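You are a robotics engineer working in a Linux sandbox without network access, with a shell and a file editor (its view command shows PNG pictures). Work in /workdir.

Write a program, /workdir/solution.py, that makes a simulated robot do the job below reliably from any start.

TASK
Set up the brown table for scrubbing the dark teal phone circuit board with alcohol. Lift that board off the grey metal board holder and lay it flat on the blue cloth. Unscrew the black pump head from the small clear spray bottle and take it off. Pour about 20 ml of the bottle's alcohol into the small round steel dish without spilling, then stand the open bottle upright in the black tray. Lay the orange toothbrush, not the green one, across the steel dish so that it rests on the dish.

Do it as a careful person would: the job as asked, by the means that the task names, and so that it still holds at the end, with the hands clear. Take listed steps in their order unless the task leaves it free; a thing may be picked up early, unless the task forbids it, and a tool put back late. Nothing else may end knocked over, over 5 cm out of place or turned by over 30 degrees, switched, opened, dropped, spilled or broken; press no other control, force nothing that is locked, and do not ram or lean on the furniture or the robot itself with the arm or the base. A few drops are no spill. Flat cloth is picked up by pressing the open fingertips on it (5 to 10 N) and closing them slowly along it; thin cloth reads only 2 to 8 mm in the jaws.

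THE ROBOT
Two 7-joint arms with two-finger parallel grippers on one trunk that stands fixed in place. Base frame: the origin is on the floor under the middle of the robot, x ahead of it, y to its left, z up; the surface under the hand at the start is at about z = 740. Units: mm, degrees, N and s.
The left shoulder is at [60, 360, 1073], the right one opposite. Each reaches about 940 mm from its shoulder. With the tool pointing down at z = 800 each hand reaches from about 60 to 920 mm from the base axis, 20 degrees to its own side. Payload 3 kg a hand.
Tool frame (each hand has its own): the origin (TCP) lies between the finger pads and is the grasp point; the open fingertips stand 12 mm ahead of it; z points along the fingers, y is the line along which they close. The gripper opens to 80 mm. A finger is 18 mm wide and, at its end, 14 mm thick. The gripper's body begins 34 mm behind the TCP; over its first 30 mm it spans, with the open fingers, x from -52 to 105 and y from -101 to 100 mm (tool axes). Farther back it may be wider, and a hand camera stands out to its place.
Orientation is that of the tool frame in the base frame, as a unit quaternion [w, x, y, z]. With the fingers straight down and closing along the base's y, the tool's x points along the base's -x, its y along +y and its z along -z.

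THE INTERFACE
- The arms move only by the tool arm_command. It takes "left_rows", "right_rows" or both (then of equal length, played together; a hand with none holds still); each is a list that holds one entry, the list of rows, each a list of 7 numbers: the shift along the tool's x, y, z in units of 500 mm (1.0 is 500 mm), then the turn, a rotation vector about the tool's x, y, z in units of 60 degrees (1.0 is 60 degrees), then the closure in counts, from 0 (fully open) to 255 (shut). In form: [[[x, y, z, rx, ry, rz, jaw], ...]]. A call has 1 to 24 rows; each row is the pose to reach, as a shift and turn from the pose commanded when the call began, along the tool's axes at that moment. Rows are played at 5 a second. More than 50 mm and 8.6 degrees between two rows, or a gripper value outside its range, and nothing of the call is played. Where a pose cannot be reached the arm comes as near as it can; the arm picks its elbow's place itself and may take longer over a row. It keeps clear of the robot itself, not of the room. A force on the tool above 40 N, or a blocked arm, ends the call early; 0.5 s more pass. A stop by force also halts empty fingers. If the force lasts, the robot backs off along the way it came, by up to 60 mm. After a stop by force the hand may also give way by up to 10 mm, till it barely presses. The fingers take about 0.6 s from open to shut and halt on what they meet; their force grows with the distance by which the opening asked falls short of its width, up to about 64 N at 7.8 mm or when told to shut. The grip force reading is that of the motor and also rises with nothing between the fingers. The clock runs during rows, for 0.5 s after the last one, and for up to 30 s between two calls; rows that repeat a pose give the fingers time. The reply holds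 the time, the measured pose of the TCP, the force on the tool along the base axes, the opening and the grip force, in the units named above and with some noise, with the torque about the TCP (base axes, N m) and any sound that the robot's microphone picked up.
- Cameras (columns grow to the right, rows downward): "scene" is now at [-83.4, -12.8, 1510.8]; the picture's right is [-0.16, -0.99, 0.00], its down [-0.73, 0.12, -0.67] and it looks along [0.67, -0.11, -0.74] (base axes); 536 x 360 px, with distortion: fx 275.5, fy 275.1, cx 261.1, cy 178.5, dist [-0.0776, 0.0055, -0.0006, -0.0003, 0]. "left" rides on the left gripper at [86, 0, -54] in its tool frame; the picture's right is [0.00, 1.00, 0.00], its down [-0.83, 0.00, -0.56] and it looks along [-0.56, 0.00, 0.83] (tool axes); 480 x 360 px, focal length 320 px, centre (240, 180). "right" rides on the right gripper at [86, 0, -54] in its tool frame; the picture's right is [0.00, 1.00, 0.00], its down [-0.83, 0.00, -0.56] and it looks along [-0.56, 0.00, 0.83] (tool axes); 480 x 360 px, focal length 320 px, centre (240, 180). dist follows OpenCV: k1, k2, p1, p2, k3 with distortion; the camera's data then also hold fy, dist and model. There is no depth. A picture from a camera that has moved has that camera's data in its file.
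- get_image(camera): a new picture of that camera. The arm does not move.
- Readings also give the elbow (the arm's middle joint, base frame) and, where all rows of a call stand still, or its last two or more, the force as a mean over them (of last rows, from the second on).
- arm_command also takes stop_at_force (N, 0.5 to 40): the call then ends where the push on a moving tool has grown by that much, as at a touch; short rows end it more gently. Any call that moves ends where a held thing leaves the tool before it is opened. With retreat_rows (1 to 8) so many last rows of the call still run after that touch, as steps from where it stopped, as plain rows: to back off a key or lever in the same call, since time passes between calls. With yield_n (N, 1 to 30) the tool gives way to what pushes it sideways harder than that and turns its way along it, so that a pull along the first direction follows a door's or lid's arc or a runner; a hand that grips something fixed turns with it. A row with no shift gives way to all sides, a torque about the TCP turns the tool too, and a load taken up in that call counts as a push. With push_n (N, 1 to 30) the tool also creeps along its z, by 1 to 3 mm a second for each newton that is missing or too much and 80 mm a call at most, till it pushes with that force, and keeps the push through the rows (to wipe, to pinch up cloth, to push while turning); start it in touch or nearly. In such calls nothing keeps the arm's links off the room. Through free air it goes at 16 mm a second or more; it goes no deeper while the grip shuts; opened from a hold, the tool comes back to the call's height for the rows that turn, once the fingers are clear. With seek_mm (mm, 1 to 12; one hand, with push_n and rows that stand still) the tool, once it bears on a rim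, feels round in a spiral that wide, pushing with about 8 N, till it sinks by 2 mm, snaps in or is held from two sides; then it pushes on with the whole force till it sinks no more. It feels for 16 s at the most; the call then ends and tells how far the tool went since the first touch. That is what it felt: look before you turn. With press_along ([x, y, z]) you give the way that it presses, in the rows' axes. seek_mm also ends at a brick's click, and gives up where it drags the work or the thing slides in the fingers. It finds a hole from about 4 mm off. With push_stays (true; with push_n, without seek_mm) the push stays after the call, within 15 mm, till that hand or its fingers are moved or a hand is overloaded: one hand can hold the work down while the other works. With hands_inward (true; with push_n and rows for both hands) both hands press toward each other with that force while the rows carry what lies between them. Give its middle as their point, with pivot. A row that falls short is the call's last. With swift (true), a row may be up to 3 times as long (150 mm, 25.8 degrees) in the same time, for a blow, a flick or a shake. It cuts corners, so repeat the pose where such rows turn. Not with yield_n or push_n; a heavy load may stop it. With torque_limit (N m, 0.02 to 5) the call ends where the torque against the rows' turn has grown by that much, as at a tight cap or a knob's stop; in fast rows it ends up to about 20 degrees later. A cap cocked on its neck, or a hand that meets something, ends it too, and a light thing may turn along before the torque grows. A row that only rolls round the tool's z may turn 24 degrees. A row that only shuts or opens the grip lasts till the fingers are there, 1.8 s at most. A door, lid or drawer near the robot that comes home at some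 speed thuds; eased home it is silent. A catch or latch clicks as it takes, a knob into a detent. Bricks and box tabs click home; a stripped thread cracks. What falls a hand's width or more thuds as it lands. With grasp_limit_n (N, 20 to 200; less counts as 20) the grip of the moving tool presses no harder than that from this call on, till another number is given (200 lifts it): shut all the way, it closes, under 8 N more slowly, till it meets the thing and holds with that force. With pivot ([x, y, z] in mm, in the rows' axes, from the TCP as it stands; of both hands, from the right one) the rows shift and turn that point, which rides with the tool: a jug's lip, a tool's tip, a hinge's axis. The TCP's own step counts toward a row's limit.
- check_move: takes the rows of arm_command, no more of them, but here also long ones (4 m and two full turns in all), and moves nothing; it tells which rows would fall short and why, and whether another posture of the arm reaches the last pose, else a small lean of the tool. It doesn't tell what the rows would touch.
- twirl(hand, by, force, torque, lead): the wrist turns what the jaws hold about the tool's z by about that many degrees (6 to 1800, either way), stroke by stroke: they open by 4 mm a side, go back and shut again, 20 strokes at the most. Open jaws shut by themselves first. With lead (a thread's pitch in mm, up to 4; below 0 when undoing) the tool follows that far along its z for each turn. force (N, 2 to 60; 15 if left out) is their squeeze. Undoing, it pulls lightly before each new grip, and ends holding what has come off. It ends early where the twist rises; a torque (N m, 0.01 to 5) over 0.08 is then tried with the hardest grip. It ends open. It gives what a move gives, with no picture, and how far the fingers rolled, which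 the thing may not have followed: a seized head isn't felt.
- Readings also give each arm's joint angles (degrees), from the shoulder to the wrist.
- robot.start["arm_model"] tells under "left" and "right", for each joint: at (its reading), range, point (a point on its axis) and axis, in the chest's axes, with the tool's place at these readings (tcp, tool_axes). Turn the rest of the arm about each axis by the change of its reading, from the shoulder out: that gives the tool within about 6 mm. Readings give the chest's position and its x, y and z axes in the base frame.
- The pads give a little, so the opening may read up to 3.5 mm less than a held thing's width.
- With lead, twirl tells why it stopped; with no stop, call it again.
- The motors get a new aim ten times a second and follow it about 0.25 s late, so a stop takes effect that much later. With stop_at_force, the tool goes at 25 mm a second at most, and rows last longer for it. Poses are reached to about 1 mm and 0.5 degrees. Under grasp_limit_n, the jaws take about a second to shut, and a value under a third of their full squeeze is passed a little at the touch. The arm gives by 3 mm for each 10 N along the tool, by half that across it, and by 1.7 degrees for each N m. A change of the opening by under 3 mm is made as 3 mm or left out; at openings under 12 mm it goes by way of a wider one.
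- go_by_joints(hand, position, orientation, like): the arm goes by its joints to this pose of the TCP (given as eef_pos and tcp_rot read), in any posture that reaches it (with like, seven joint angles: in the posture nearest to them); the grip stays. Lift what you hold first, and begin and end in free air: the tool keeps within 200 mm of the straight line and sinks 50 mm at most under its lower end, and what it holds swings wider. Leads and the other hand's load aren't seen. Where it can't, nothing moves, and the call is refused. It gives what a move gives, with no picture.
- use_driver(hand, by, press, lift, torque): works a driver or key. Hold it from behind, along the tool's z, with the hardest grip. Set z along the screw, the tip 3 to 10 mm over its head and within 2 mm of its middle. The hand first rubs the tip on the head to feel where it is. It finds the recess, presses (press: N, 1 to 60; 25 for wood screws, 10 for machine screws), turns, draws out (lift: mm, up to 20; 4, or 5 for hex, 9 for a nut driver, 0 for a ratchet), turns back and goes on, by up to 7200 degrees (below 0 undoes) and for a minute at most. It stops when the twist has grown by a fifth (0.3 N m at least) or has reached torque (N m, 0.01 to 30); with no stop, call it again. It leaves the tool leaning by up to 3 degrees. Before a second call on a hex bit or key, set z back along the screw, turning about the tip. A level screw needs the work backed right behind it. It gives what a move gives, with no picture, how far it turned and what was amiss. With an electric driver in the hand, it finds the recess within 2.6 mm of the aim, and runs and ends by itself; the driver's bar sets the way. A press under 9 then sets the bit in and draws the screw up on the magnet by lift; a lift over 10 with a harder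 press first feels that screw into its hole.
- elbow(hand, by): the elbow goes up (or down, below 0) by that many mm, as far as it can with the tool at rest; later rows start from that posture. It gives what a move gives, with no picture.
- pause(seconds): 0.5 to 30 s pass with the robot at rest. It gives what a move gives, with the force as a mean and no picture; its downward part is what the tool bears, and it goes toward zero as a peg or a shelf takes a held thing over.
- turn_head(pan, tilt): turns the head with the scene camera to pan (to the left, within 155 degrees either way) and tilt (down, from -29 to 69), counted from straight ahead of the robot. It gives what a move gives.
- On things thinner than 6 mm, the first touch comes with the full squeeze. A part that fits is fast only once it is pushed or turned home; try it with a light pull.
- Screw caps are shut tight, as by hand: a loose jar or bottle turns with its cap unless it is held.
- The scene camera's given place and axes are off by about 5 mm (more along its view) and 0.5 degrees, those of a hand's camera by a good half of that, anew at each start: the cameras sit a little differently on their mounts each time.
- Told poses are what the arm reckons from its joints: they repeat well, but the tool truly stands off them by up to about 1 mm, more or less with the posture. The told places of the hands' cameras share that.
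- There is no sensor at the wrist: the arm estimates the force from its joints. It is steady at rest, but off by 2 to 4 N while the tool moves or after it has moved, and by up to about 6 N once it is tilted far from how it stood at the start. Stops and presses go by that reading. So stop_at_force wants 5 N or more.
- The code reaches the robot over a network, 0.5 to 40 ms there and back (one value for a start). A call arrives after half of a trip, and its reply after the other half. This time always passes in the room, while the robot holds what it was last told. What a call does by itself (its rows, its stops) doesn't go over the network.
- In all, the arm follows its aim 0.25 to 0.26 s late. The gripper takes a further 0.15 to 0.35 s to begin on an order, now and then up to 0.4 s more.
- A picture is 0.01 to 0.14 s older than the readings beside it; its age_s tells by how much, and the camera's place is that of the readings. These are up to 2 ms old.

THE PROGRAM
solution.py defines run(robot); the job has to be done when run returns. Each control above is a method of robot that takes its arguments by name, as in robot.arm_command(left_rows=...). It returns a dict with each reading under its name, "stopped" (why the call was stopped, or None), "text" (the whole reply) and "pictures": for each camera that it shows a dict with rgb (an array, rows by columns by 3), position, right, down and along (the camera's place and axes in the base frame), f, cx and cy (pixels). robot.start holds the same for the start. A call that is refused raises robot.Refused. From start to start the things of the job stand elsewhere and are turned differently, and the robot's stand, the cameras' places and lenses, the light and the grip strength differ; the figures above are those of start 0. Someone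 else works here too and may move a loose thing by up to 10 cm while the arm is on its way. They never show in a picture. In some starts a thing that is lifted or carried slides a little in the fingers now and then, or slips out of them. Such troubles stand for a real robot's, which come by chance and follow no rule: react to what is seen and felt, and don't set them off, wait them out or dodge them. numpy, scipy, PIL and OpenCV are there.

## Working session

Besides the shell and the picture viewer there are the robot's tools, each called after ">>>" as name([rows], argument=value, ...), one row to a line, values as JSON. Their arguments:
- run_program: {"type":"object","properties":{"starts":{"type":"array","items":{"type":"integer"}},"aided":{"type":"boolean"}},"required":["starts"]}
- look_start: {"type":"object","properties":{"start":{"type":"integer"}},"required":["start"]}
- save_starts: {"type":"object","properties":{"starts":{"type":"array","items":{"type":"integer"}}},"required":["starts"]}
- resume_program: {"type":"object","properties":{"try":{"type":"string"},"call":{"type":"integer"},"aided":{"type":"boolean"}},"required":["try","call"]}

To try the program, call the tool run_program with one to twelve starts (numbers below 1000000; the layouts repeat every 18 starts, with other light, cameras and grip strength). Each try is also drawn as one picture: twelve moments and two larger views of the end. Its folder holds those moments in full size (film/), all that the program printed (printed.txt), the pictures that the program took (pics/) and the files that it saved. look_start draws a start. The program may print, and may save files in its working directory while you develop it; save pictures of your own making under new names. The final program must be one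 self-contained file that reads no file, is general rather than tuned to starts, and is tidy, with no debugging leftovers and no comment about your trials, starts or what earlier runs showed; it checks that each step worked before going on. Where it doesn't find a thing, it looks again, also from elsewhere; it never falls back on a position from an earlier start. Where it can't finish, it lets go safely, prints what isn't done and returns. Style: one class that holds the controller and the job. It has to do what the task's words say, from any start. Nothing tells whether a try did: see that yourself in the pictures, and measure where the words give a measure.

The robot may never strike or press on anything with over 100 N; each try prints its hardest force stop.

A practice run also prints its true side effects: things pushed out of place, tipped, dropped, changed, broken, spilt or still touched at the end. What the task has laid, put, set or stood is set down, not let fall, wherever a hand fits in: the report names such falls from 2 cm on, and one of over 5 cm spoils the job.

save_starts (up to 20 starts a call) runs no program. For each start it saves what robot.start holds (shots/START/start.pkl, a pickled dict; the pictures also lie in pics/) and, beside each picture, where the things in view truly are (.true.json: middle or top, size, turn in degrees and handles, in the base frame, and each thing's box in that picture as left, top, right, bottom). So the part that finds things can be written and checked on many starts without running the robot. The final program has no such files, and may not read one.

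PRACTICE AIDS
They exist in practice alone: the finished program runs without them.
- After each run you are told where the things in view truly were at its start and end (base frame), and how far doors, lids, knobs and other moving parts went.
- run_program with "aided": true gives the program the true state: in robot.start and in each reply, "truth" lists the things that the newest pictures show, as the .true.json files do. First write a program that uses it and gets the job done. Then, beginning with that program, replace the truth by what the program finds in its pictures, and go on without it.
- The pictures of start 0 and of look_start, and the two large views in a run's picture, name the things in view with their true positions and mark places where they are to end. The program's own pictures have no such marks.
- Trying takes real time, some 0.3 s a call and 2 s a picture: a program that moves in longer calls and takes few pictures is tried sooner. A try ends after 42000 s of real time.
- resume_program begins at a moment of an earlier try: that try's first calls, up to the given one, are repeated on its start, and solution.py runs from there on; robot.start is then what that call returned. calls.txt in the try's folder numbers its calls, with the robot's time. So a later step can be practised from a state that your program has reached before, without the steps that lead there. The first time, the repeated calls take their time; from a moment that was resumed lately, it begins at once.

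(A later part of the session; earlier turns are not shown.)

>>> run_program(starts=[8,9,10,11], aided=true)

```text
start 8: the program ran to its end; ended at 309 s after 177 calls; force stops 0; side effects: none; picture: runs/020_start8/film.png
truly, at the start (base frame, mm): phone mainboard middle [532.0, 300.0, 766.0], turned -90.0 degrees; microfibre cloth middle [753.0, -2.0, 743.0], its own corners [[655.0, 91.0, 743.0], [659.0, -95.0, 743.0], [845.0, -92.0, 743.0], [841.0, 93.0, 743.0]], 100% lying open; small spray bottle middle [511.0, -50.0, 792.0], turned -90.0 degrees; steel parts dish middle [523.0, 73.0, 749.0], turned -29.0 degrees; black board tray top [556.0, -290.0, 744.0], turned -108.0 degrees; toothbrush middle [621.0, -28.0, 748.0], turned -100.0 degrees; spray button middle [511.0, -50.0, 865.0], slid to -0.0 (shut 0.0, open 4.0); spray pump head middle [511.0, -50.0, 800.0], turned -90.0 degrees; right holder jaw middle [532.0, 271.0, 757.0], slid to 0.0 (shut -4.0, open 16.0); chip clamp lever middle [480.0, 283.0, 757.0], turned to 0.0 degrees (shut 0.0, open 80.0); left holder jaw middle [532.0, 329.0, 757.0], slid to 0.0 (shut -4.0, open 16.0); circuit board holder middle [512.0, 300.0, 752.0], turned -90.0 degrees; chip clamp slider middle [484.0, 345.0, 757.0], slid to 0.0 (shut 0.0, open 20.0); holder screw knob middle [532.0, 343.0, 751.0], turned to 0.0 degrees (shut -480.0, open 1920.0); board tray middle [556.0, -290.0, 747.0], turned -108.0 degrees; cotton swab middle [738.0, 379.0, 742.0], turned -138.0 degrees
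truly, at the end (base frame, mm): phone mainboard middle [756.0, -7.0, 747.0], turned -60.0 degrees; microfibre cloth middle [753.0, -1.0, 743.0], its own corners [[657.0, 89.0, 743.0], [659.0, -94.0, 743.0], [843.0, -90.0, 743.0], [842.0, 94.0, 743.0]], 100% lying open; small spray bottle middle [557.0, -286.0, 796.0], turned -95.0 degrees; steel parts dish middle [523.0, 73.0, 749.0], turned -30.0 degrees; black board tray top [556.0, -290.0, 744.0], turned -108.0 degrees; toothbrush middle [524.0, 63.0, 761.0], turned -75.0 degrees; chip clamp slider middle [484.0, 345.0, 757.0], slid to 0.0 (shut 0.0, open 20.0); holder screw knob middle [532.0, 343.0, 751.0], turned to -0.0 degrees (shut -480.0, open 1920.0); left holder jaw middle [532.0, 329.0, 757.0], slid to -0.0 (shut -4.0, open 16.0); circuit board holder middle [512.0, 300.0, 752.0], turned -90.0 degrees; right holder jaw middle [532.0, 271.0, 757.0], slid to 0.0 (shut -4.0, open 16.0); board tray middle [556.0, -290.0, 747.0], turned -108.0 degrees
truly, parts that move: spray button slides from 0 (shut) to 4 (open) mm: -0 at the start, -0 to -0 on the way, -0 at the end; right holder jaw slides from -4 (shut) to 16 (open) mm: 0 at the start, 0 to 0 on the way, 0 at the end; chip clamp lever turns from 0 (shut) to 80 (open) degrees: 0 at the start, 0 to 0 on the way, 0 at the end; left holder jaw slides from -4 (shut) to 16 (open) mm: 0 at the start, 0 to 0 on the way, -0 at the end; chip clamp slider slides from 0 (shut) to 20 (open) mm: 0 at the start, 0 to 0 on the way, 0 at the end; holder screw knob turns from -480 (shut) to 1920 (open) degrees: 0 at the start, 0 to 0 on the way, -0 at the end; cleaner lid turns from 0 (shut) to 105 (open) degrees: -0 at the start, -0 to -0 on the way, -0 at the end
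[186]   dish #13 ok 0.96 at [523  77 740] err [1, 5, 0]
Done; about 20 ml are in the dish.
# t 308.7 levels 45.5 25.125 tips [94.7] least {'boar': 0.76, 'clot': 0.8, 'bott': 0.87, 'dish': 0.67, 'tray': 0.85, 'open': 0.99, 'brus': 0.74}

start 9: the program ran to its end; ended at 345 s after 189 calls; force stops 0; side effects: none; picture: runs/020_start9/film.png
truly, at the start (base frame, mm): phone mainboard middle [521.0, 246.0, 766.0], turned -90.0 degrees; microfibre cloth middle [703.0, -2.0, 743.0], its own corners [[605.0, 91.0, 743.0], [609.0, -95.0, 743.0], [795.0, -92.0, 743.0], [791.0, 93.0, 743.0]], 100% lying open; small spray bottle middle [500.0, -104.0, 792.0], turned -90.0 degrees; steel parts dish middle [427.0, 0.0, 749.0], turned -36.0 degrees; black board tray top [511.0, -405.0, 744.0], turned 35.0 degrees; toothbrush middle [333.0, -344.0, 748.0], turned 75.0 degrees; spray button middle [500.0, -104.0, 865.0], slid to -0.0 (shut 0.0, open 4.0); spray pump head middle [500.0, -104.0, 800.0], turned -90.0 degrees; cleaner lid middle [759.0, -490.0, 856.0], turned to -0.0 degrees (shut 0.0, open 105.0); right holder jaw middle [521.0, 217.0, 757.0], slid to 0.0 (shut -4.0, open 16.0); chip clamp lever middle [469.0, 229.0, 757.0], turned to 0.0 degrees (shut 0.0, open 80.0); circuit board holder middle [501.0, 246.0, 752.0], turned -90.0 degrees; board tray middle [511.0, -405.0, 747.0], turned 35.0 degrees; left holder jaw middle [521.0, 275.0, 757.0], slid to 0.0 (shut -4.0, open 16.0); ultrasonic cleaner middle [760.0, -490.0, 796.0], turned -90.0 degrees; chip clamp slider middle [473.0, 291.0, 757.0], slid to 0.0 (shut 0.0, open 20.0)
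truly, at the end (base frame, mm): phone mainboard middle [707.0, -3.0, 747.0], turned 29.0 degrees; microfibre cloth middle [702.0, -4.0, 743.0], its own corners [[606.0, 90.0, 743.0], [611.0, -94.0, 743.0], [795.0, -94.0, 743.0], [786.0, 90.0, 743.0]], 100% lying open; small spray bottle middle [512.0, -401.0, 796.0], turned -102.0 degrees; steel parts dish middle [427.0, 0.0, 749.0], turned -36.0 degrees; black board tray top [511.0, -405.0, 744.0], turned 35.0 degrees; toothbrush middle [333.0, -344.0, 748.0], turned 75.0 degrees; board tray middle [511.0, -405.0, 747.0], turned 35.0 degrees; holder screw knob middle [521.0, 289.0, 751.0], turned to -0.0 degrees (shut -480.0, open 1920.0); left holder jaw middle [521.0, 275.0, 757.0], slid to -0.0 (shut -4.0, open 16.0); circuit board holder middle [501.0, 246.0, 752.0], turned -90.0 degrees; cleaner lid middle [759.0, -490.0, 856.0], turned to -0.0 degrees (shut 0.0, open 105.0); cleaner start button middle [692.0, -551.0, 780.0], slid to -0.0 (shut 0.0, open 2.0)
truly, parts that move: spray button slides from 0 (shut) to 4 (open) mm: -0 at the start, -0 to -0 on the way, -0 at the end; cleaner lid turns from 0 (shut) to 105 (open) degrees: -0 at the start, -0 to -0 on the way, -0 at the end; right holder jaw slides from -4 (shut) to 16 (open) mm: 0 at the start, 0 to 0 on the way, 0 at the end; chip clamp lever turns from 0 (shut) to 80 (open) degrees: 0 at the start, 0 to 0 on the way, 0 at the end; left holder jaw slides from -4 (shut) to 16 (open) mm: 0 at the start, 0 to 0 on the way, -0 at the end; chip clamp slider slides from 0 (shut) to 20 (open) mm: 0 at the start, 0 to 0 on the way, 0 at the end; cleaner start button slides from 0 (shut) to 2 (open) mm: -0 at the start, -0 to -0 on the way, -0 at the end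; holder screw knob turns from -480 (shut) to 1920 (open) degrees: 0 at the start, 0 to 0 on the way, -0 at the end
Trouble: the brush is out of reach.
Trouble: the brush is out of reach.
Trouble: the brush is out of reach.
Trouble: the brush is out of reach.
Not done: laying the toothbrush across the dish.
# t 345.2 levels 43.0 21.75 tips [95.7] least {'boar': 0.77, 'clot': 0.71, 'bott': 0.85, 'dish': 0.86, 'tray': 0.65, 'open': 0.89, 'brus': 0.84}

start 10: the program ran to its end; ended at 319 s after 179 calls; force stops 0; side effects: none; picture: runs/020_start10/film.png
truly, at the start (base frame, mm): phone mainboard middle [536.0, 300.0, 766.0], turned -90.0 degrees; microfibre cloth middle [753.0, -2.0, 743.0], its own corners [[655.0, 91.0, 743.0], [659.0, -95.0, 743.0], [845.0, -92.0, 743.0], [841.0, 93.0, 743.0]], 100% lying open; small spray bottle middle [515.0, -50.0, 792.0], turned -90.0 degrees; steel parts dish middle [394.0, -83.0, 749.0], turned -3.0 degrees; black board tray top [568.0, -417.0, 744.0], turned -77.0 degrees; toothbrush middle [560.0, -202.0, 748.0], turned -41.0 degrees; right holder jaw middle [536.0, 271.0, 757.0], slid to 0.0 (shut -4.0, open 16.0); spray pump head middle [515.0, -50.0, 800.0], turned -90.0 degrees; circuit board holder middle [516.0, 300.0, 752.0], turned -90.0 degrees; left holder jaw middle [536.0, 329.0, 757.0], slid to 0.0 (shut -4.0, open 16.0); holder screw knob middle [536.0, 343.0, 751.0], turned to 0.0 degrees (shut -480.0, open 1920.0); chip clamp slider middle [488.0, 345.0, 757.0], slid to 0.0 (shut 0.0, open 20.0); board tray middle [568.0, -417.0, 747.0], turned -77.0 degrees; flat precision screwdriver middle [806.0, 144.0, 746.0], turned 14.0 degrees; cross precision screwdriver middle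 [821.0, 190.0, 746.0], turned -6.0 degrees; cotton swab middle [776.0, 318.0, 742.0], turned -96.0 degrees
truly, at the end (base frame, mm): phone mainboard middle [755.0, -5.0, 747.0], turned -60.0 degrees; microfibre cloth middle [752.0, 0.0, 743.0], its own corners [[657.0, 90.0, 743.0], [657.0, -93.0, 743.0], [840.0, -89.0, 743.0], [842.0, 94.0, 743.0]], 100% lying open; small spray bottle middle [571.0, -411.0, 796.0], turned -92.0 degrees; steel parts dish middle [394.0, -83.0, 749.0], turned -3.0 degrees; black board tray top [568.0, -417.0, 744.0], turned -77.0 degrees; toothbrush middle [395.0, -95.0, 761.0], turned -90.0 degrees; chip clamp slider middle [488.0, 345.0, 757.0], slid to 0.0 (shut 0.0, open 20.0); board tray middle [568.0, -417.0, 747.0], turned -77.0 degrees; holder screw knob middle [536.0, 343.0, 751.0], turned to 0.0 degrees (shut -480.0, open 1920.0); left holder jaw middle [536.0, 329.0, 757.0], slid to 0.0 (shut -4.0, open 16.0); circuit board holder middle [516.0, 300.0, 752.0], turned -90.0 degrees; right holder jaw middle [536.0, 271.0, 757.0], slid to -0.0 (shut -4.0, open 16.0)
truly, parts that move: right holder jaw slides from -4 (shut) to 16 (open) mm: 0 at the start, 0 to 0 on the way, -0 at the end; left holder jaw slides from -4 (shut) to 16 (open) mm: 0 at the start, 0 to 0 on the way, 0 at the end; holder screw knob turns from -480 (shut) to 1920 (open) degrees: 0 at the start, 0 to 0 on the way, 0 at the end; chip clamp slider slides from 0 (shut) to 20 (open) mm: 0 at the start, 0 to 0 on the way, 0 at the end; cleaner lid turns from 0 (shut) to 105 (open) degrees: -0 at the start, -0 to -0 on the way, -0 at the end; chip clamp lever turns from 0 (shut) to 80 (open) degrees: 0 at the start, 0 to 0 on the way, 0 at the end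; spray button slides from 0 (shut) to 4 (open) mm: -0 at the start, -0 to -0 on the way, -0 at the end
[311]   dish #27 REJ 0.58 at [391 -82 740] err [-2, 0, 0]
[312]   dish #28 ok 0.72 at [394 -76 740] err [0, 7, 0]
Done; about 21 ml are in the dish.
# t 318.8 levels 42.5 21.5 tips [95.8] least {'boar': 0.78, 'clot': 0.8, 'bott': 0.89, 'dish': 0.72, 'tray': 0.74, 'open': 0.95, 'brus': 0.77}

start 11: the program ran to its end; ended at 325 s after 177 calls; force stops 0; side effects: none; picture: runs/020_start11/film.png
truly, at the start (base frame, mm): phone mainboard middle [571.0, 236.0, 766.0], turned -90.0 degrees; microfibre cloth middle [753.0, -2.0, 743.0], its own corners [[655.0, 91.0, 743.0], [659.0, -95.0, 743.0], [845.0, -92.0, 743.0], [841.0, 93.0, 743.0]], 100% lying open; small spray bottle middle [550.0, -114.0, 792.0], turned -90.0 degrees; steel parts dish middle [414.0, 19.0, 749.0], turned -23.0 degrees; black board tray top [828.0, -214.0, 744.0], turned 169.0 degrees; toothbrush middle [520.0, -358.0, 748.0], turned -74.0 degrees; chip clamp lever middle [519.0, 219.0, 757.0], turned to 0.0 degrees (shut 0.0, open 80.0); spray button middle [550.0, -114.0, 865.0], slid to -0.0 (shut 0.0, open 4.0); right holder jaw middle [571.0, 207.0, 757.0], slid to 0.0 (shut -4.0, open 16.0); circuit board holder middle [551.0, 236.0, 752.0], turned -90.0 degrees; spray pump head middle [550.0, -114.0, 800.0], turned -90.0 degrees; chip clamp slider middle [523.0, 281.0, 757.0], slid to 0.0 (shut 0.0, open 20.0); left holder jaw middle [571.0, 265.0, 757.0], slid to 0.0 (shut -4.0, open 16.0); holder screw knob middle [571.0, 279.0, 751.0], turned to 0.0 degrees (shut -480.0, open 1920.0); flat precision screwdriver middle [806.0, 144.0, 746.0],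 turned 14.0 degrees; cross precision screwdriver middle [821.0, 190.0, 746.0], turned -6.0 degrees
truly, at the end (base frame, mm): phone mainboard middle [755.0, -7.0, 747.0], turned -152.0 degrees; microfibre cloth middle [753.0, -4.0, 743.0], its own corners [[657.0, 91.0, 743.0], [662.0, -92.0, 743.0], [845.0, -96.0, 743.0], [837.0, 88.0, 743.0]], 99% lying open; small spray bottle middle [830.0, -208.0, 796.0], turned -88.0 degrees; steel parts dish middle [414.0, 19.0, 749.0], turned -23.0 degrees; black board tray top [828.0, -214.0, 744.0], turned 169.0 degrees; toothbrush middle [414.0, 9.0, 761.0], turned -90.0 degrees; chip clamp slider middle [523.0, 281.0, 757.0], slid to 0.0 (shut 0.0, open 20.0); holder screw knob middle [571.0, 279.0, 751.0], turned to -0.0 degrees (shut -480.0, open 1920.0); left holder jaw middle [571.0, 265.0, 757.0], slid to -0.0 (shut -4.0, open 16.0)
truly, parts that move: chip clamp lever turns from 0 (shut) to 80 (open) degrees: 0 at the start, 0 to 0 on the way, 0 at the end; spray button slides from 0 (shut) to 4 (open) mm: -0 at the start, -0 to -0 on the way, -0 at the end; right holder jaw slides from -4 (shut) to 16 (open) mm: 0 at the start, 0 to 0 on the way, -0 at the end; chip clamp slider slides from 0 (shut) to 20 (open) mm: 0 at the start, 0 to 0 on the way, 0 at the end; left holder jaw slides from -4 (shut) to 16 (open) mm: 0 at the start, 0 to 0 on the way, -0 at the end; holder screw knob turns from -480 (shut) to 1920 (open) degrees: 0 at the start, 0 to 0 on the way, -0 at the end; cleaner lid turns from 0 (shut) to 105 (open) degrees: -0 at the start, -0 to -0 on the way, -0 at the end; stencil tin lid turns from 0 (shut) to 110 (open) degrees: -0 at the start, -0 to -0 on the way, -0 at the end
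[29] inhand board left off [3, 0, 0] tilt 1
[42]   board #5 ok 0.86 at [760  -4 745] err [5, 3, -1]
[319]   dish #27 ok 0.66 at [414  28 740] err [1, 10, 0]
Done; about 22 ml are in the dish.
# t 325.3 levels 47.875 26.25 tips [94.1] least {'boar': 0.69, 'clot': 0.64, 'bott': 0.94, 'dish': 0.66, 'tray': 0.74, 'open': 0.94, 'brus': 0.74}
```

```bash
cd /workdir && wc dev/job.py && sed -n 1,420p dev/job.py
```

```text
  911  5465 46009 dev/job.py
"""Set the table up for scrubbing a phone board with alcohol.

Lengths are in mm and angles in degrees. Poses are 4 x 4 matrices in the base frame. A thing's own frame lies at
the middle of its foot, with z up.
"""
from collections import namedtuple

import cv2
import numpy as np
from numpy.linalg import inv, norm
from scipy.ndimage import distance_transform_edt
from scipy.spatial.transform import Rotation


def shift(x=0.0, y=0.0, z=0.0):
    pose = np.eye(4)
    pose[:3, 3] = x, y, z
    return pose


def spin(x=0.0, y=0.0, z=0.0):
    """A turn given as a rotation vector."""
    pose = np.eye(4)
    pose[:3, :3] = cv2.Rodrigues(np.radians([x, y, z]))[0]
    return pose


def facing(bearing, tilt=0.0):
    """The tool pointing down, then raised by tilt toward the bearing. Its camera looks that way too."""
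    return spin(z=bearing) @ spin(y=180 - tilt)


def turn_of(pose):
    return Rotation.from_matrix(pose[:3, :3]).as_rotvec(degrees=True)


def bearing_of(vector):
    return np.degrees(np.arctan2(vector[1], vector[0]))


def heading_of(tool):
    """The bearing that a tool faces."""
    return bearing_of(np.cross(tool[:3, 1], UP))


def wrap(angle, middle=0.0):
    return (angle - middle + 180) % 360 - 180 + middle


def apply(pose, points):
    return np.asarray(points, float)[..., :3] @ pose[:3, :3].T + pose[:3, 3]


def grid(*axes):
    return np.stack(np.meshgrid(*axes, indexing="ij"), -1).reshape(-1, len(axes)).astype(float)


def edge(a, b, count, depth=9):
    """Marks along a straight edge. A mark is a point, the outward normal there and the thing's depth behind it."""
    a, b = np.array(a, float), np.array(b, float)
    normal = np.cross(b - a, UP) / norm(b - a)
    return [[*(a + (b - a) * (k + 0.5) / count), *normal, depth] for k in range(count)]


def box(length, width, height):
    corners = [(x * length / 2, y * width / 2, height) for x, y in ((1, 1), (-1, 1), (-1, -1), (1, -1), (1, 1))]
    return [mark for a, b in zip(corners, corners[1:]) for mark in edge(a, b, 10)]


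def arc(radius, height, angles, depth=6):
    """Marks on a round thing that is seen along its x."""
    return [[radius * c, radius * s, height, c, s, 0, depth]
            for c, s in zip(np.cos(np.radians(angles)), np.sin(np.radians(angles)))]


def flanks(radius, heights, depth):
    return [mark for height in heights for mark in arc(radius, height, (90, -90), depth)]


TABLE = 740.0
UP = np.array([0.0, 0.0, 1.0])
SIDE = {"left": 1, "right": -1}
WANTED_ML = 20.0
ML_PER_MM = 1.0

# The table is mapped in cells; what is not bare counts as clutter or, if it is large, as an appliance.
CELL = 4
MAP_X, MAP_Y = np.arange(200, 1100, CELL), np.arange(-680, 760, CELL)
CLUTTER_HEIGHT, APPLIANCE_HEIGHT = 26, 135

# Outlines by which the things are recognised.
BOARD = [mark for a, b, count, depth in (
    ((-23, 24), (-23, -17), 8, 2), ((-24, -18), (-46, -18), 4, 3), ((-58, -25), (-22, -25), 7, 3),
    ((-46, -18), (-47, -8), 2, 2), ((-47, -8), (-58, -8), 2, 2), ((-10, 10), (-10, 23), 3, 5),
    ((-12, 25), (-22, 25), 2, 7), ((-5, -16), (-10, -4), 3, 7), ((35, -4), (59, -1), 6, 4),
    ((34.5, 7), (34.5, -3), 3, 7), ((60, 6), (50, 6), 3, 3), ((-12, -4), (-20, -4), 3, 6))
    for mark in edge((*a, 0), (*b, 0), count, depth)]
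BRUSH_HALF_WIDTH = (-89, -83, -70, -40, -12, 2, 20, 50, 66, 82, 89), (2, 5, 6.5, 7, 6, 7, 4.5, 3.2, 5.6, 5.8, 2)
BRUSH = [[x, side * half, 9 + x / 30, 0, side, 0, 1.2 if -73 < x < -11 else half]
         for x in range(-84, 85, 8) for half in [np.interp(x, *BRUSH_HALF_WIDTH)] for side in (1, -1)]
BRUSH += [[x, y, z, way, 0, 0, 8]
          for x, z, way in ((-89, 6, -1), (-71, 11, 1), (-13, 13, -1), (89, 13, 1)) for y in (-2, -1, 0, 1, 2)]
LABEL = edge((-20, 6, 12), (-66, 6, 11), 8) + edge((-66, -6, 11), (-20, -6, 12), 8)
CAP = (flanks(12.3, (98, 102, 106, 109), 6) + flanks(6.6, (124, 127, 130), 3)
       + arc(6.6, 131, range(-60, 61, 24), 3) + arc(12.3, 95, range(110, 251, 20)))

# A trait: across its marks, at least `spread` to either side, a colour cue falls by about `contrast`.
# A look: the traits (outline first), the turn after which it repeats (0 if round), its heights, the least score.
Trait = namedtuple("Trait", "marks cue contrast spread")
Look = namedtuple("Look", "traits period heights least")
LOOKS = {
    "board": Look([Trait(BOARD, "teal", 0.25, 1.3)], 360, (25.5, 5.5), 0.5),
    "cloth": Look([Trait(box(186, 186, 4), "blue", 0.7, 5)], 90, (0,), 0.5),
    "bottle": Look([Trait(CAP, "black", 0.6, 1.3)], 0, (0,), 0.8),
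    "open bottle": Look([Trait(flanks(19, range(3, 40, 3), 3), "warm", 0.1, 1.5)], 0, (4,), 0.5),
    "dish": Look([Trait(arc(40, 19, range(0, 360, 8)), "grey", 0.14, 1.8),
                  Trait(arc(31, 8, range(0, 360, 20), 20), "pale", 0.3, 20)], 0, (0,), 0.6),
    "tray": Look([Trait(box(150, 190, 10), "black", 0.5, 3)], 180, (0,), 0.6),
    "brush": Look([Trait(BRUSH, "orange", 0.4, 1.3), Trait(LABEL, "pale", 0.4, 6)], 360, (0,), 0.6),
}

# The hands work on the bottle in the air between them; these grasps are given in the bottle's frame.
STATION = shift(560, -30, TABLE + 107) @ spin(z=-100)
BODY_GRASP = shift(z=38) @ facing(0, 90)
SHOULDER_GRASP = shift(z=76) @ facing(180, 25)
HEAD_GRASP = shift(z=103) @ facing(90)
COLLAR_GRASP = shift(z=108) @ facing(200, 90) @ spin(z=180)
STANDBY = {"left": shift(560, 300, 1000) @ facing(-90, 30), "right": shift(520, -260, 1030) @ facing(30)}

# Things that are carried: points that bound them, their width in the jaws, the squeeze, their pose when they rest
# on the table, and how far aside the camera has to look to see past them.
Cargo = namedtuple("Cargo", "points width force rest aside")
CARGO = {
    "board": Cargo(grid((-59, 0, 59), (-25, 25), [0]), 49.5, 20, shift(z=4), 0),
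    "bottle": Cargo(np.vstack([arc(19, z, range(0, 360, 30)) for z in (0, 40, 80, 104)]), 37, 40, shift(z=-2), 0),
    "pump head": Cargo(grid((-12, 12), (-12, 12), range(10, 140, 25)), 24, 30,
                       shift(z=13.5) @ facing(0) @ inv(COLLAR_GRASP), 0),
    "brush": Cargo(grid(range(-90, 91, 30), (-7, 7), (2, 15)), 12.3, 25, shift(), 100),
}
Load = namedtuple("Load", "name grasp")

# The hand as spheres (x, y, z, radius) in the tool frame, and the point that its camera has in the middle.
HAND = np.array([[0, 28, 3, 9], [0, -28, 3, 9], [0, 33, -20, 12], [0, -33, -20, 12], [-35, 0, -55, 22],
                 [88, 0, -58, 25], [0, 0, -140, 58], [0, 0, -220, 65]] + [[0, y, -62, 30] for y in (-75, -38, 0, 38, 75)])
SIGHT = np.array([-58.0, 0.0, 222.0])


class Job:
    """Controller, sight and steps of the job. A RuntimeError stands for a trouble after which a step is retried."""

    def __init__(self, robot):
        self.robot = robot
        self.state = robot.start
        self.jaws = {hand: 0.0 for hand in SIDE}
        self.load = {hand: None for hand in SIDE}
        self.parked = {hand: False for hand in SIDE}
        self.mount = {hand: self.calibrate(hand) for hand in SIDE}
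        self.known = {}
        self.overview = self.bare = self.top = self.tall = None
        self.full_level = self.level = None

    # ---- The arms

    def pose(self, hand):
        w, x, y, z = self.state[hand + "_tcp_rot"]
        pose = shift(*self.state[hand + "_eef_pos"])
        pose[:3, :3] = Rotation.from_quat([x, y, z, w]).as_matrix()
        return pose

    def gap(self, hand):
        return self.state[hand + "_finger_gap"]

    @staticmethod
    def outward(hand, pose):
        """Bearing of a pose as seen from the shoulder."""
        return bearing_of(pose[:2, 3] - (60, 360 * SIDE[hand]))

    def coordinates(self, hand, pose, wrist=-45.0):
        """Position, lean and twist of a tool pose; the twist is wound so that the last joint is near `wrist`."""
        axis = np.cross(-UP, pose[:3, 2])
        lean = axis / max(norm(axis), 1e-9) * np.degrees(np.arctan2(norm(axis), -pose[2, 2]))
        twist = bearing_of(-(spin(*-lean) @ pose)[:2, 0])
        return np.r_[pose[:3, 3], lean, wrap(twist, self.outward(hand, pose) + SIDE[hand] * wrist)]

    @staticmethod
    def compose(coordinates):
        return shift(*coordinates[:3]) @ spin(*coordinates[3:6]) @ facing(coordinates[6])

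    def chain(self, hand, joints):
        """The tool's pose at these joint angles, and how it moves with each of them."""
        model = self.robot.start["arm_model"][hand]
        frame, points, axes = shift(*self.state["chest position"]), [], []
        for point, axis, angle in zip(np.array(model["point"]), np.array(model["axis"]), joints - model["at"]):
            points.append(apply(frame, point))
            axes.append(frame[:3, :3] @ axis)
            frame = frame @ shift(*point) @ spin(*axis * angle) @ shift(*-point)
        tool = shift(*model["tcp"])
        tool[:3, :3] = np.transpose(model["tool_axes"])
        tool = frame @ tool
        return tool, np.hstack([np.cross(axes, tool[:3, 3] - points) / 300, axes]).T

    def posture(self, hand, pose):
        """Elbow-up joint angles for a pose, and how far they stay from their limits (below 0: out of reach)."""
        low, high = np.transpose(self.robot.start["arm_model"][hand]["range"])
        goal, outward = self.coordinates(hand, pose), self.outward(hand, pose)
        joints = usual = np.array([-SIDE[hand] * outward, 25, 0, 115, 0, 40, SIDE[hand] * (goal[6] - outward)])
        for share in (0.5, 1.0):
            aim = self.compose(goal * [1, 1, 1, share, share, share, 1])
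            for count in range(20):
                tool, jacobian = self.chain(hand, joints)
                error = np.r_[(aim - tool)[:3, 3] / 300, np.radians(turn_of(aim @ inv(tool)))]
                solver = jacobian.T @ inv(jacobian @ jacobian.T + 1e-3 * np.eye(6))
                ease = 0.05 * np.radians(usual - joints) - 0.3 * ((2 * joints - low - high) / (high - low)) ** 11
                step = solver @ error + (count < 13) * (ease - solver @ jacobian @ ease)
                step *= 0.3 / max(np.abs(step).max(), 0.3)
                joints = np.clip(joints + np.degrees(step), low + 3, high - 3)
        margin = min((joints - low).min(), (high - joints).min(), joints[3] - 30)
        return joints, margin if norm(error) < 0.004 else -1.0

    def play(self, hand, poses, **options):
        """Take the tool through poses. True if a touch that was asked for ended the move."""
        self.parked[hand] = False
        for first in range(0, len(poses), 24):
            part = poses[first:first + 24]
            steps = inv(self.pose(hand)) @ np.array(part)
            rows = [np.r_[step[:3, 3] / 500, turn_of(step) / 60, self.jaws[hand]].tolist() for step in steps]
            self.state = self.robot.arm_command(**{hand + "_rows": [rows]}, **options)
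            stopped = self.state["stopped"]
            if stopped and self.load[hand]:
                self.wait(1)
            self.check_holds()
            if stopped and "stop_at_force" in options:
                return True
            miss = inv(part[-1]) @ self.pose(hand)
            if stopped or norm(miss[:3, 3]) > 8 or norm(turn_of(miss)) > 4:
                raise RuntimeError(f"the {hand} hand fell short: {stopped or 'out of reach'}")
        return False

    def move(self, hand, pose, step=30, turn=6, **options):
        """A straight move, by at most `step` and `turn` a row."""
        here = self.pose(hand)
        start = self.coordinates(hand, here, self.state[hand + "_joint angles"][6])
        way = self.coordinates(hand, pose) - start
        if norm(turn_of(inv(here) @ pose)) < 30:
            way[6] = wrap(way[6])
        count = int(max(norm(way[:3]) / step, (norm(way[3:6]) + abs(way[6])) / turn)) + 1
        return self.play(hand, [self.compose(start + way * (k + 1) / count) for k in range(count)], **options)

    def rise(self, hand, height):
        pose = self.pose(hand)
        if height > pose[2, 3] + 3:
            self.move(hand, shift(z=height - pose[2, 3]) @ pose, step=20)

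    def swing(self, hand, pose):
        """A move by the joints, high over the table, that ends with the elbow up."""
        x, y, z, w = Rotation.from_matrix(pose[:3, :3]).as_quat().tolist()
        self.state = self.robot.go_by_joints(hand=hand, position=pose[:3, 3].tolist(), orientation=[w, x, y, z],
                                             like=self.posture(hand, pose)[0].tolist())
        self.parked[hand] = False
        if self.state["stopped"]:
            raise RuntimeError(f"the {hand} arm was stopped: {self.state['stopped']}")

    def travel(self, hand, pose):
        """Go up, across and down to a pose."""
        if self.parked[hand]:
            self.swing(hand, shift(z=max(1000 - pose[2, 3], 0)) @ pose)
        else:
            self.rise(hand, pose[2, 3])
            over = shift(z=self.pose(hand)[2, 3] - pose[2, 3]) @ pose
            if not np.allclose(over, self.pose(hand), rtol=0, atol=[0.05, 0.05, 0.05, 5]):
                self.move(hand, over)
        self.move(hand, pose, step=20)

    def park(self, hand):
        """Take an empty hand out of the way of the other one and of the head camera."""
        if not self.parked[hand]:
            self.rise(hand, 1000)
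            inside = 250 - SIDE[hand] * self.pose(hand)[1, 3]
            if inside > 0 and any(self.load.values()):
                self.move(hand, shift(y=SIDE[hand] * inside) @ self.pose(hand))
            self.swing(hand, shift(390, 490 * SIDE[hand], 1100) @ facing(0))
            self.parked[hand] = True

    def lower(self, hand, pose):
        """Go down gently to a pose or a touch; a lone stop may be noise. Gives the height that is left."""
        left = np.inf
        for force in (5, 8, 12):
            touched = self.move(hand, pose, step=2.5, stop_at_force=force)
            before, left = left, self.pose(hand)[2, 3] - pose[2, 3]
            if not touched or left < 3 or before - left < 2:
                break
        return left

    def wait(self, seconds):
        self.state = self.robot.pause(seconds=seconds)

    def set_jaws(self, hand, opening, **options):
        self.jaws[hand] = 255 * (1 - min(opening, 80) / 80)
        self.state = self.robot.arm_command(**{hand + "_rows": [[[0.0] * 6 + [self.jaws[hand]]] * 3]}, **options)

    def release(self, hand, opening):
        self.load[hand] = None
        self.set_jaws(hand, opening)

    def grip(self, hand, name, grasp, width=None, force=None):
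        """Shut the jaws on a thing, and open them again if what they meet is not as wide as it."""
        opening = self.gap(hand)
        self.set_jaws(hand, 0, grasp_limit_n=force or CARGO[name].force)
        if abs(self.gap(hand) - (width or CARGO[name].width)) > 3.5:
            self.release(hand, opening)
            raise RuntimeError(f"the {hand} hand missed the {name}")
        self.load[hand] = Load(name, grasp)

    def check_holds(self):
        for hand, load in self.load.items():
            if load and self.gap(hand) < 4:
                self.load[hand] = None
                raise RuntimeError(f"the {load.name} slipped out of the {hand} hand")

    # ---- Pictures

    @staticmethod
    def project(picture, points):
        ray = np.asarray(points, np.float32) - np.float32(picture["position"])
        depth = np.maximum(ray @ np.float32(picture["along"]), 1)
        x, y = ray @ np.float32(picture["right"]) / depth, ray @ np.float32(picture["down"]) / depth
        if "dist" in picture:
            k1, k2, p1, p2, k3 = np.float32(picture["dist"])
            r = np.minimum(x * x + y * y, 3)
            gain = 1 + r * (k1 + r * (k2 + r * k3))
            x, y = (x * gain + 2 * p1 * x * y + p2 * (r + 2 * x * x), y * gain + p1 * (r + 2 * y * y) + 2 * p2 * x * y)
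        return (np.float32(picture["cx"] + picture["f"] * x - 0.5),
                np.float32(picture["cy"] + picture.get("fy", picture["f"]) * y - 0.5))

    def sample(self, picture, image, points):
        """Values of an image at a two-dimensional array of points in space; NaN where they are out of view."""
        return cv2.remap(image, *self.project(picture, points), cv2.INTER_LINEAR, borderValue=[np.nan] * 3)

    def calibrate(self, hand):
        """How far a hand's camera sits off its told place (tool axes), from the edges of the open fingers."""
        picture, tool = self.state["pictures"][hand], self.pose(hand)
        image = cv2.GaussianBlur(np.sqrt(np.float32(picture["rgb"]).mean(2)), (0, 0), 1.5)
        edges = np.array([[7.7, 2.5, 10, 7.7, 7, 10, 0, 0, 0.5], [7.7, 9.9, -5, 7.7, 9.9, 8, 0, 0.5, 0],
                          [4.7, 7.2, -6.85, -5.3, 7.2, -6.85, 0, 0.5, 0]])
        points = np.vstack(np.linspace(edges[:, :3], edges[:, 3:6], 6)) + (0, self.gap(hand) / 2, 0)
        normals = np.tile(edges[:, 6:], (6, 1))
        points, normals = (np.vstack([half, half * (1, -1, 1)]) for half in (points, normals))
        offset = np.zeros(3)
        for size, count in ((1, 10), (0.5, 2), (0.25, 2), (0.125, 2)):
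            trials = offset + size * grid(*[np.arange(-count, count + 1)] * 3)
            outer, inner = (self.sample(picture, image, apply(tool, points + way * normals - trials[:, None]))
                            for way in (1, -1))
            offset = trials[np.nan_to_num(np.clip(outer - inner, -1, 3)).mean(1).argmax()]
        return offset

    def look(self, camera):
        """A new picture; from a hand, with its camera's true place and a mask of the fingers and their load."""
        picture = dict(self.robot.get_image(camera=camera)["pictures"][camera])
        picture["hidden"] = np.zeros(picture["rgb"].shape[:2], np.uint8)
        if camera in SIDE:
            tool, load = self.pose(camera), self.load[camera]
            picture["position"] = picture["position"] + tool[:3, :3] @ self.mount[camera]
            finger = grid((-10, 10), (0, 13), (13, -20)) + (0, self.gap(camera) / 2, 0)
            finger[3::4, 1] += 12
            shapes = [apply(tool, finger * (1, side, 1)) for side in (1, -1)]
            if load:
                shapes.append(apply(tool @ inv(load.grasp), CARGO[load.name].points))
            for points in shapes:
                hull = cv2.convexHull(np.int32(np.clip(np.transpose(self.project(picture, points)), -5000, 5000)))
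                cv2.fillConvexPoly(picture["hidden"], hull, 1)
                cv2.polylines(picture["hidden"], [hull], True, 1, 10)
        return picture

    @staticmethod
    def cue(picture, colour):
        """An image that is high where the colour shows, whatever the light."""
        if colour not in picture:
            r, g, b = cv2.split(np.log(cv2.GaussianBlur(np.float32(picture["rgb"]), (0, 0), 0.7) + 10))
            image = {"teal": np.minimum(g - r, g - b + 0.3), "blue": b - np.maximum(r, g),
                     "black": -g - 0.7 * np.abs(b - r), "grey": np.minimum(b - r, 0.1) + g - r,
                     "orange": np.minimum(r - b, 1.8 * (g - b)), "pale": np.minimum(r, b),
                     "warm": r - b, "dark": -g}[colour]
            picture[colour] = np.where(picture["hidden"] > 0, np.float32("nan"), image)
        return picture[colour]

    def match(self, picture, trait, places, spread=0.0, turned=False, in_view=0.75):
        """For each place (x, y, z, yaw), how well a trait shows there, from 0 to 1.

        Unless it is turned by the yaw, it faces the camera. It scores less if under `in_view` of it can be seen.
        """
        image, marks, spread = self.cue(picture, trait.cue), np.array(trait.marks), max(spread, trait.spread)
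        point, normal = marks[:, :3], marks[:, 3:6]
        x, y, z = np.float32(np.vstack([point - normal * np.minimum(marks[:, 6:], spread), point + normal * spread])).T
        scores = []
        for part in np.array_split(np.float32(places), len(places) // 8000 + 1):
            yaw = part[:, 3:] if turned else bearing_of((part[:, :3] - picture["position"]).T)[:, None]
            c, s = np.float32(np.cos(np.radians(yaw))), np.float32(np.sin(np.radians(yaw)))
            points = np.stack([c * x - s * y, s * x + c * y, z + 0 * c], -1) + part[:, None, :3]
            inner, outer = np.split(self.sample(picture, image, points), 2, axis=1)
            step = np.tanh(1.5 * np.maximum((inner - outer) / trait.contrast, -0.2))
            scores.append(np.nansum(step, 1) / np.maximum(np.isfinite(step).sum(1), in_view * len(marks)))
        return np.concatenate(scores).clip(0)

    def candidates(self, name, picture, places, in_view):
        """The few best fits (score, pose) of a thing that begin at some of these places, the best one first."""
        look = LOOKS[name]

        def score(trials, spread):
            shares = [self.match(picture, trait, trials, spread, look.period > 0, in_view) for trait in look.traits]
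            return np.prod(shares, axis=0) ** (1 / len(shares))

        scores, fits = score(places, 1.3 * CELL), []
        while len(fits) < 5 and scores.max() > 0:
            best = places[scores.argmax()]
            scores[(norm(places[:, :3] - best[:3], axis=1) < 14) & (np.abs(wrap(places[:, 3] - best[3])) < 40)] = 0
            pixel = norm(best[:3] - picture["position"]) / picture["f"]
            for size in (1.6, 0.8, 0.4):
                steps = size * np.arange(-3, 4)
                trials = best + grid(steps, steps, [0], steps if look.period else [0])
                values = score(trials, max(2.6 * size, 1.7 * pixel))
```

```bash
cd /workdir && cat dev/hook.py dev/mk.sh dev/rep.py; ls; ls runs 2>/dev/null | tail
```

```text
# ---- development hook
import pickle, sys, time
_NAME={'board':'phone mainboard','cloth':'microfibre cloth','bottle':'small spray bottle','open bottle':'small spray bottle','dish':'steel parts dish','tray':'black board tray','brush':'toothbrush','pump head':'spray pump head'}
_DZ={'board':.5,'cloth':3,'bottle':52,'open bottle':52,'dish':9,'tray':4,'brush':8,'pump head':60}
class Dev(Job):
    def __init__(s,robot):
        s.truth={}; s.log=[]; s.lines=[]; s.tag=''; s.rel={}; s.seen={}; s.worst={}; s.trace=[]; super().__init__(robot)
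    def __setattr__(s,k,v):
        object.__setattr__(s,k,v)
        if k=='state':
            s.trace.append({a:b for a,b in v.items() if a not in('pictures','truth','arm_model')})
            st=v.get('stopped')
            if st and 'as much as was asked' not in st and 'come off' not in st: s.say('STOP '+st[:150],True)
    def say(s,t,loud=False):
        t=f"[{s.state['t']:.0f}] {t}"; s.lines.append(t)
        if loud: print(t)
    def tp(s,n):
        t=s.truth.get(_NAME[n])
        if t: return shift(*t.get('centre',t.get('top')))@spin(z=t.get('yaw') or 0)@shift(z=-_DZ[n])
    def look(s,camera):
        real=s.robot; box={}
        class P:
            def get_image(_,camera): box['r']=real.get_image(camera=camera); return box['r']
        s.robot=P()
        try: pic=super().look(camera)
        finally: s.robot=real
        for t in box['r'].get('truth') or []:
            if t['name']=='toothbrush' and t['centre'][0]>780 and t['centre'][1]>200: continue
            s.truth[t['name']]=t
            for n in ('board','bottle','pump head','brush','dish','tray','cloth'):
                if _NAME[n]!=t['name']: continue
                c=np.array(t.get('centre',t.get('top')),float); h=[h for h,l in s.load.items() if l and l.name==n]
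                if h:
                    d=apply(s.load[h[0]].grasp@inv(s.pose(h[0])),c)-[0,0,_DZ[n]]; s.seen.pop(n,None)
                    o=s.rel.get((n,h[0]),np.zeros(3))
                    if norm(d-o)>3: s.rel[n,h[0]]=d; s.say(f"inhand {n} {h[0]} off {np.round(d).astype(int).tolist()} tilt {t.get('tilt')}",True)
                elif n!='pump head':
                    if n in s.seen and norm(c-s.seen[n])>4: s.say(f"MOVED {n} {np.int_(c-s.seen[n]).tolist()}",True)
                    s.seen[n]=c
        f=sys._getframe(1); s.tag=f.f_code.co_name+':'+str(f.f_locals.get('name',''))
        s.log.append(dict(tag=s.tag,cam=camera,pic=box['r']['pictures'][camera],state=s.trace[-1],truth=dict(s.truth),load={h:l and tuple(l) for h,l in s.load.items()}))
        s.say(f"look {len(s.log)-1} {camera} {s.tag} L{np.int_(s.pose('left')[:3,3])} R{np.int_(s.pose('right')[:3,3])}")
        return pic
    def accept(s,name,fits):
        r=Job.accept(name,fits); t=s.tp(name); txt='none'
        if fits:
            txt=f"{fits[0][0]:.2f} at {np.int_(fits[0][1][:3,3])}"
            if t is not None: txt+=f" err {np.round((fits[0][1]-t)[:3,3]).astype(int).tolist()}"
            if r is not None: s.worst[name]=min(s.worst.get(name,1),fits[0][0])
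        bad=r is None or (t is not None and s.log[-1]['cam']!='scene' and norm((r-t)[:2,3])>(12 if name in('cloth','tray','open bottle') or s.known.get('brush') is not None and name=='brush' else 4))
        s.say(f"  {name} #{len(s.log)-1} {'ok' if r is not None else 'REJ'} {txt}",bad); return r
    def find_foot(s,p):
        r=super().find_foot(p); t=s.tp('bottle')
        s.say(f"  foot {None if r is None else np.round((inv(STATION)@r)[1:3,3],1)} true {None if t is None else np.round((inv(STATION)@t)[:3,3],1)}",r is None); return r
    def find_surface(s,p,f,h):
        r=super().find_surface(p,f,h); s.say(f"  level {r}",r is None); return r
    def play(s,hand,poses,**o):
        n=sys._getframe(1).f_code.co_name
        try: return super().play(hand,poses,**o)
        finally:
            m=inv(poses[-1])@s.pose(hand); s.say(f"    {hand[0]} {sys._getframe(2).f_code.co_name} {np.int_(poses[-1][:3,3])} e{norm(m[:3,3]):.1f}/{norm(turn_of(m)):.1f} j{np.int_(s.state[hand+'_joint angles'])} g{s.gap(hand)} {'touch' if s.state['stopped'] else ''}")
            if n=='tip_bottle' and len(poses)>2 and np.allclose(poses[-1],poses[-2]):
                s.tips=getattr(s,'tips',[])+[round(90+float(np.degrees(np.arcsin(s.pose('left')[2,0]))),1)]
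    def set_down(s,hand,pose):
        n=s.load[hand].name; r=super().set_down(hand,pose); s.seen.pop(n,None); return r
    def run(s):
        try: super().run()
        finally:
            print('# t',s.state['t'],'levels',s.full_level,s.level,'tips',getattr(s,'tips',None),'least',{k[:4]:round(float(v),2) for k,v in s.worst.items()})
            open('trace.txt','w').write('\n'.join(s.lines)+'\n')
            if s.log: s.log[0]['start']=s.robot.start
            pickle.dump(s.log,open('log.pkl','wb')); pickle.dump(s.trace,open('states.pkl','wb'))
def run(robot):
    Dev(robot).run()
#!/bin/sh
cd /workdir; cat dev/job.py dev/hook.py $1 > solution.py; python3 -m pyflakes dev/job.py 2>/dev/null; python3 -c "import ast;ast.parse(open('solution.py').read())"
s=open('/workdir/dev/job.py').read()
def rep(a,b,n=1):
    global s
    assert s.count(a)>=1,(a,s.count(a))
    if n==1: assert s.count(a)==1,(a,s.count(a))
    s=s.replace(a,b)
def between(a,b,new):
    global s
    i=s.index(a); k=s.index(b,i); s=s[:i]+new+s[k:]
def save(): open('/workdir/dev/job.py','w').write(s)
dev
pics
runs
shots
solution.py
start0
013_start7
014_start3
015_start5
016_start3
017_start4
019_start8
020_start10
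020_start11
020_start8
020_start9
```

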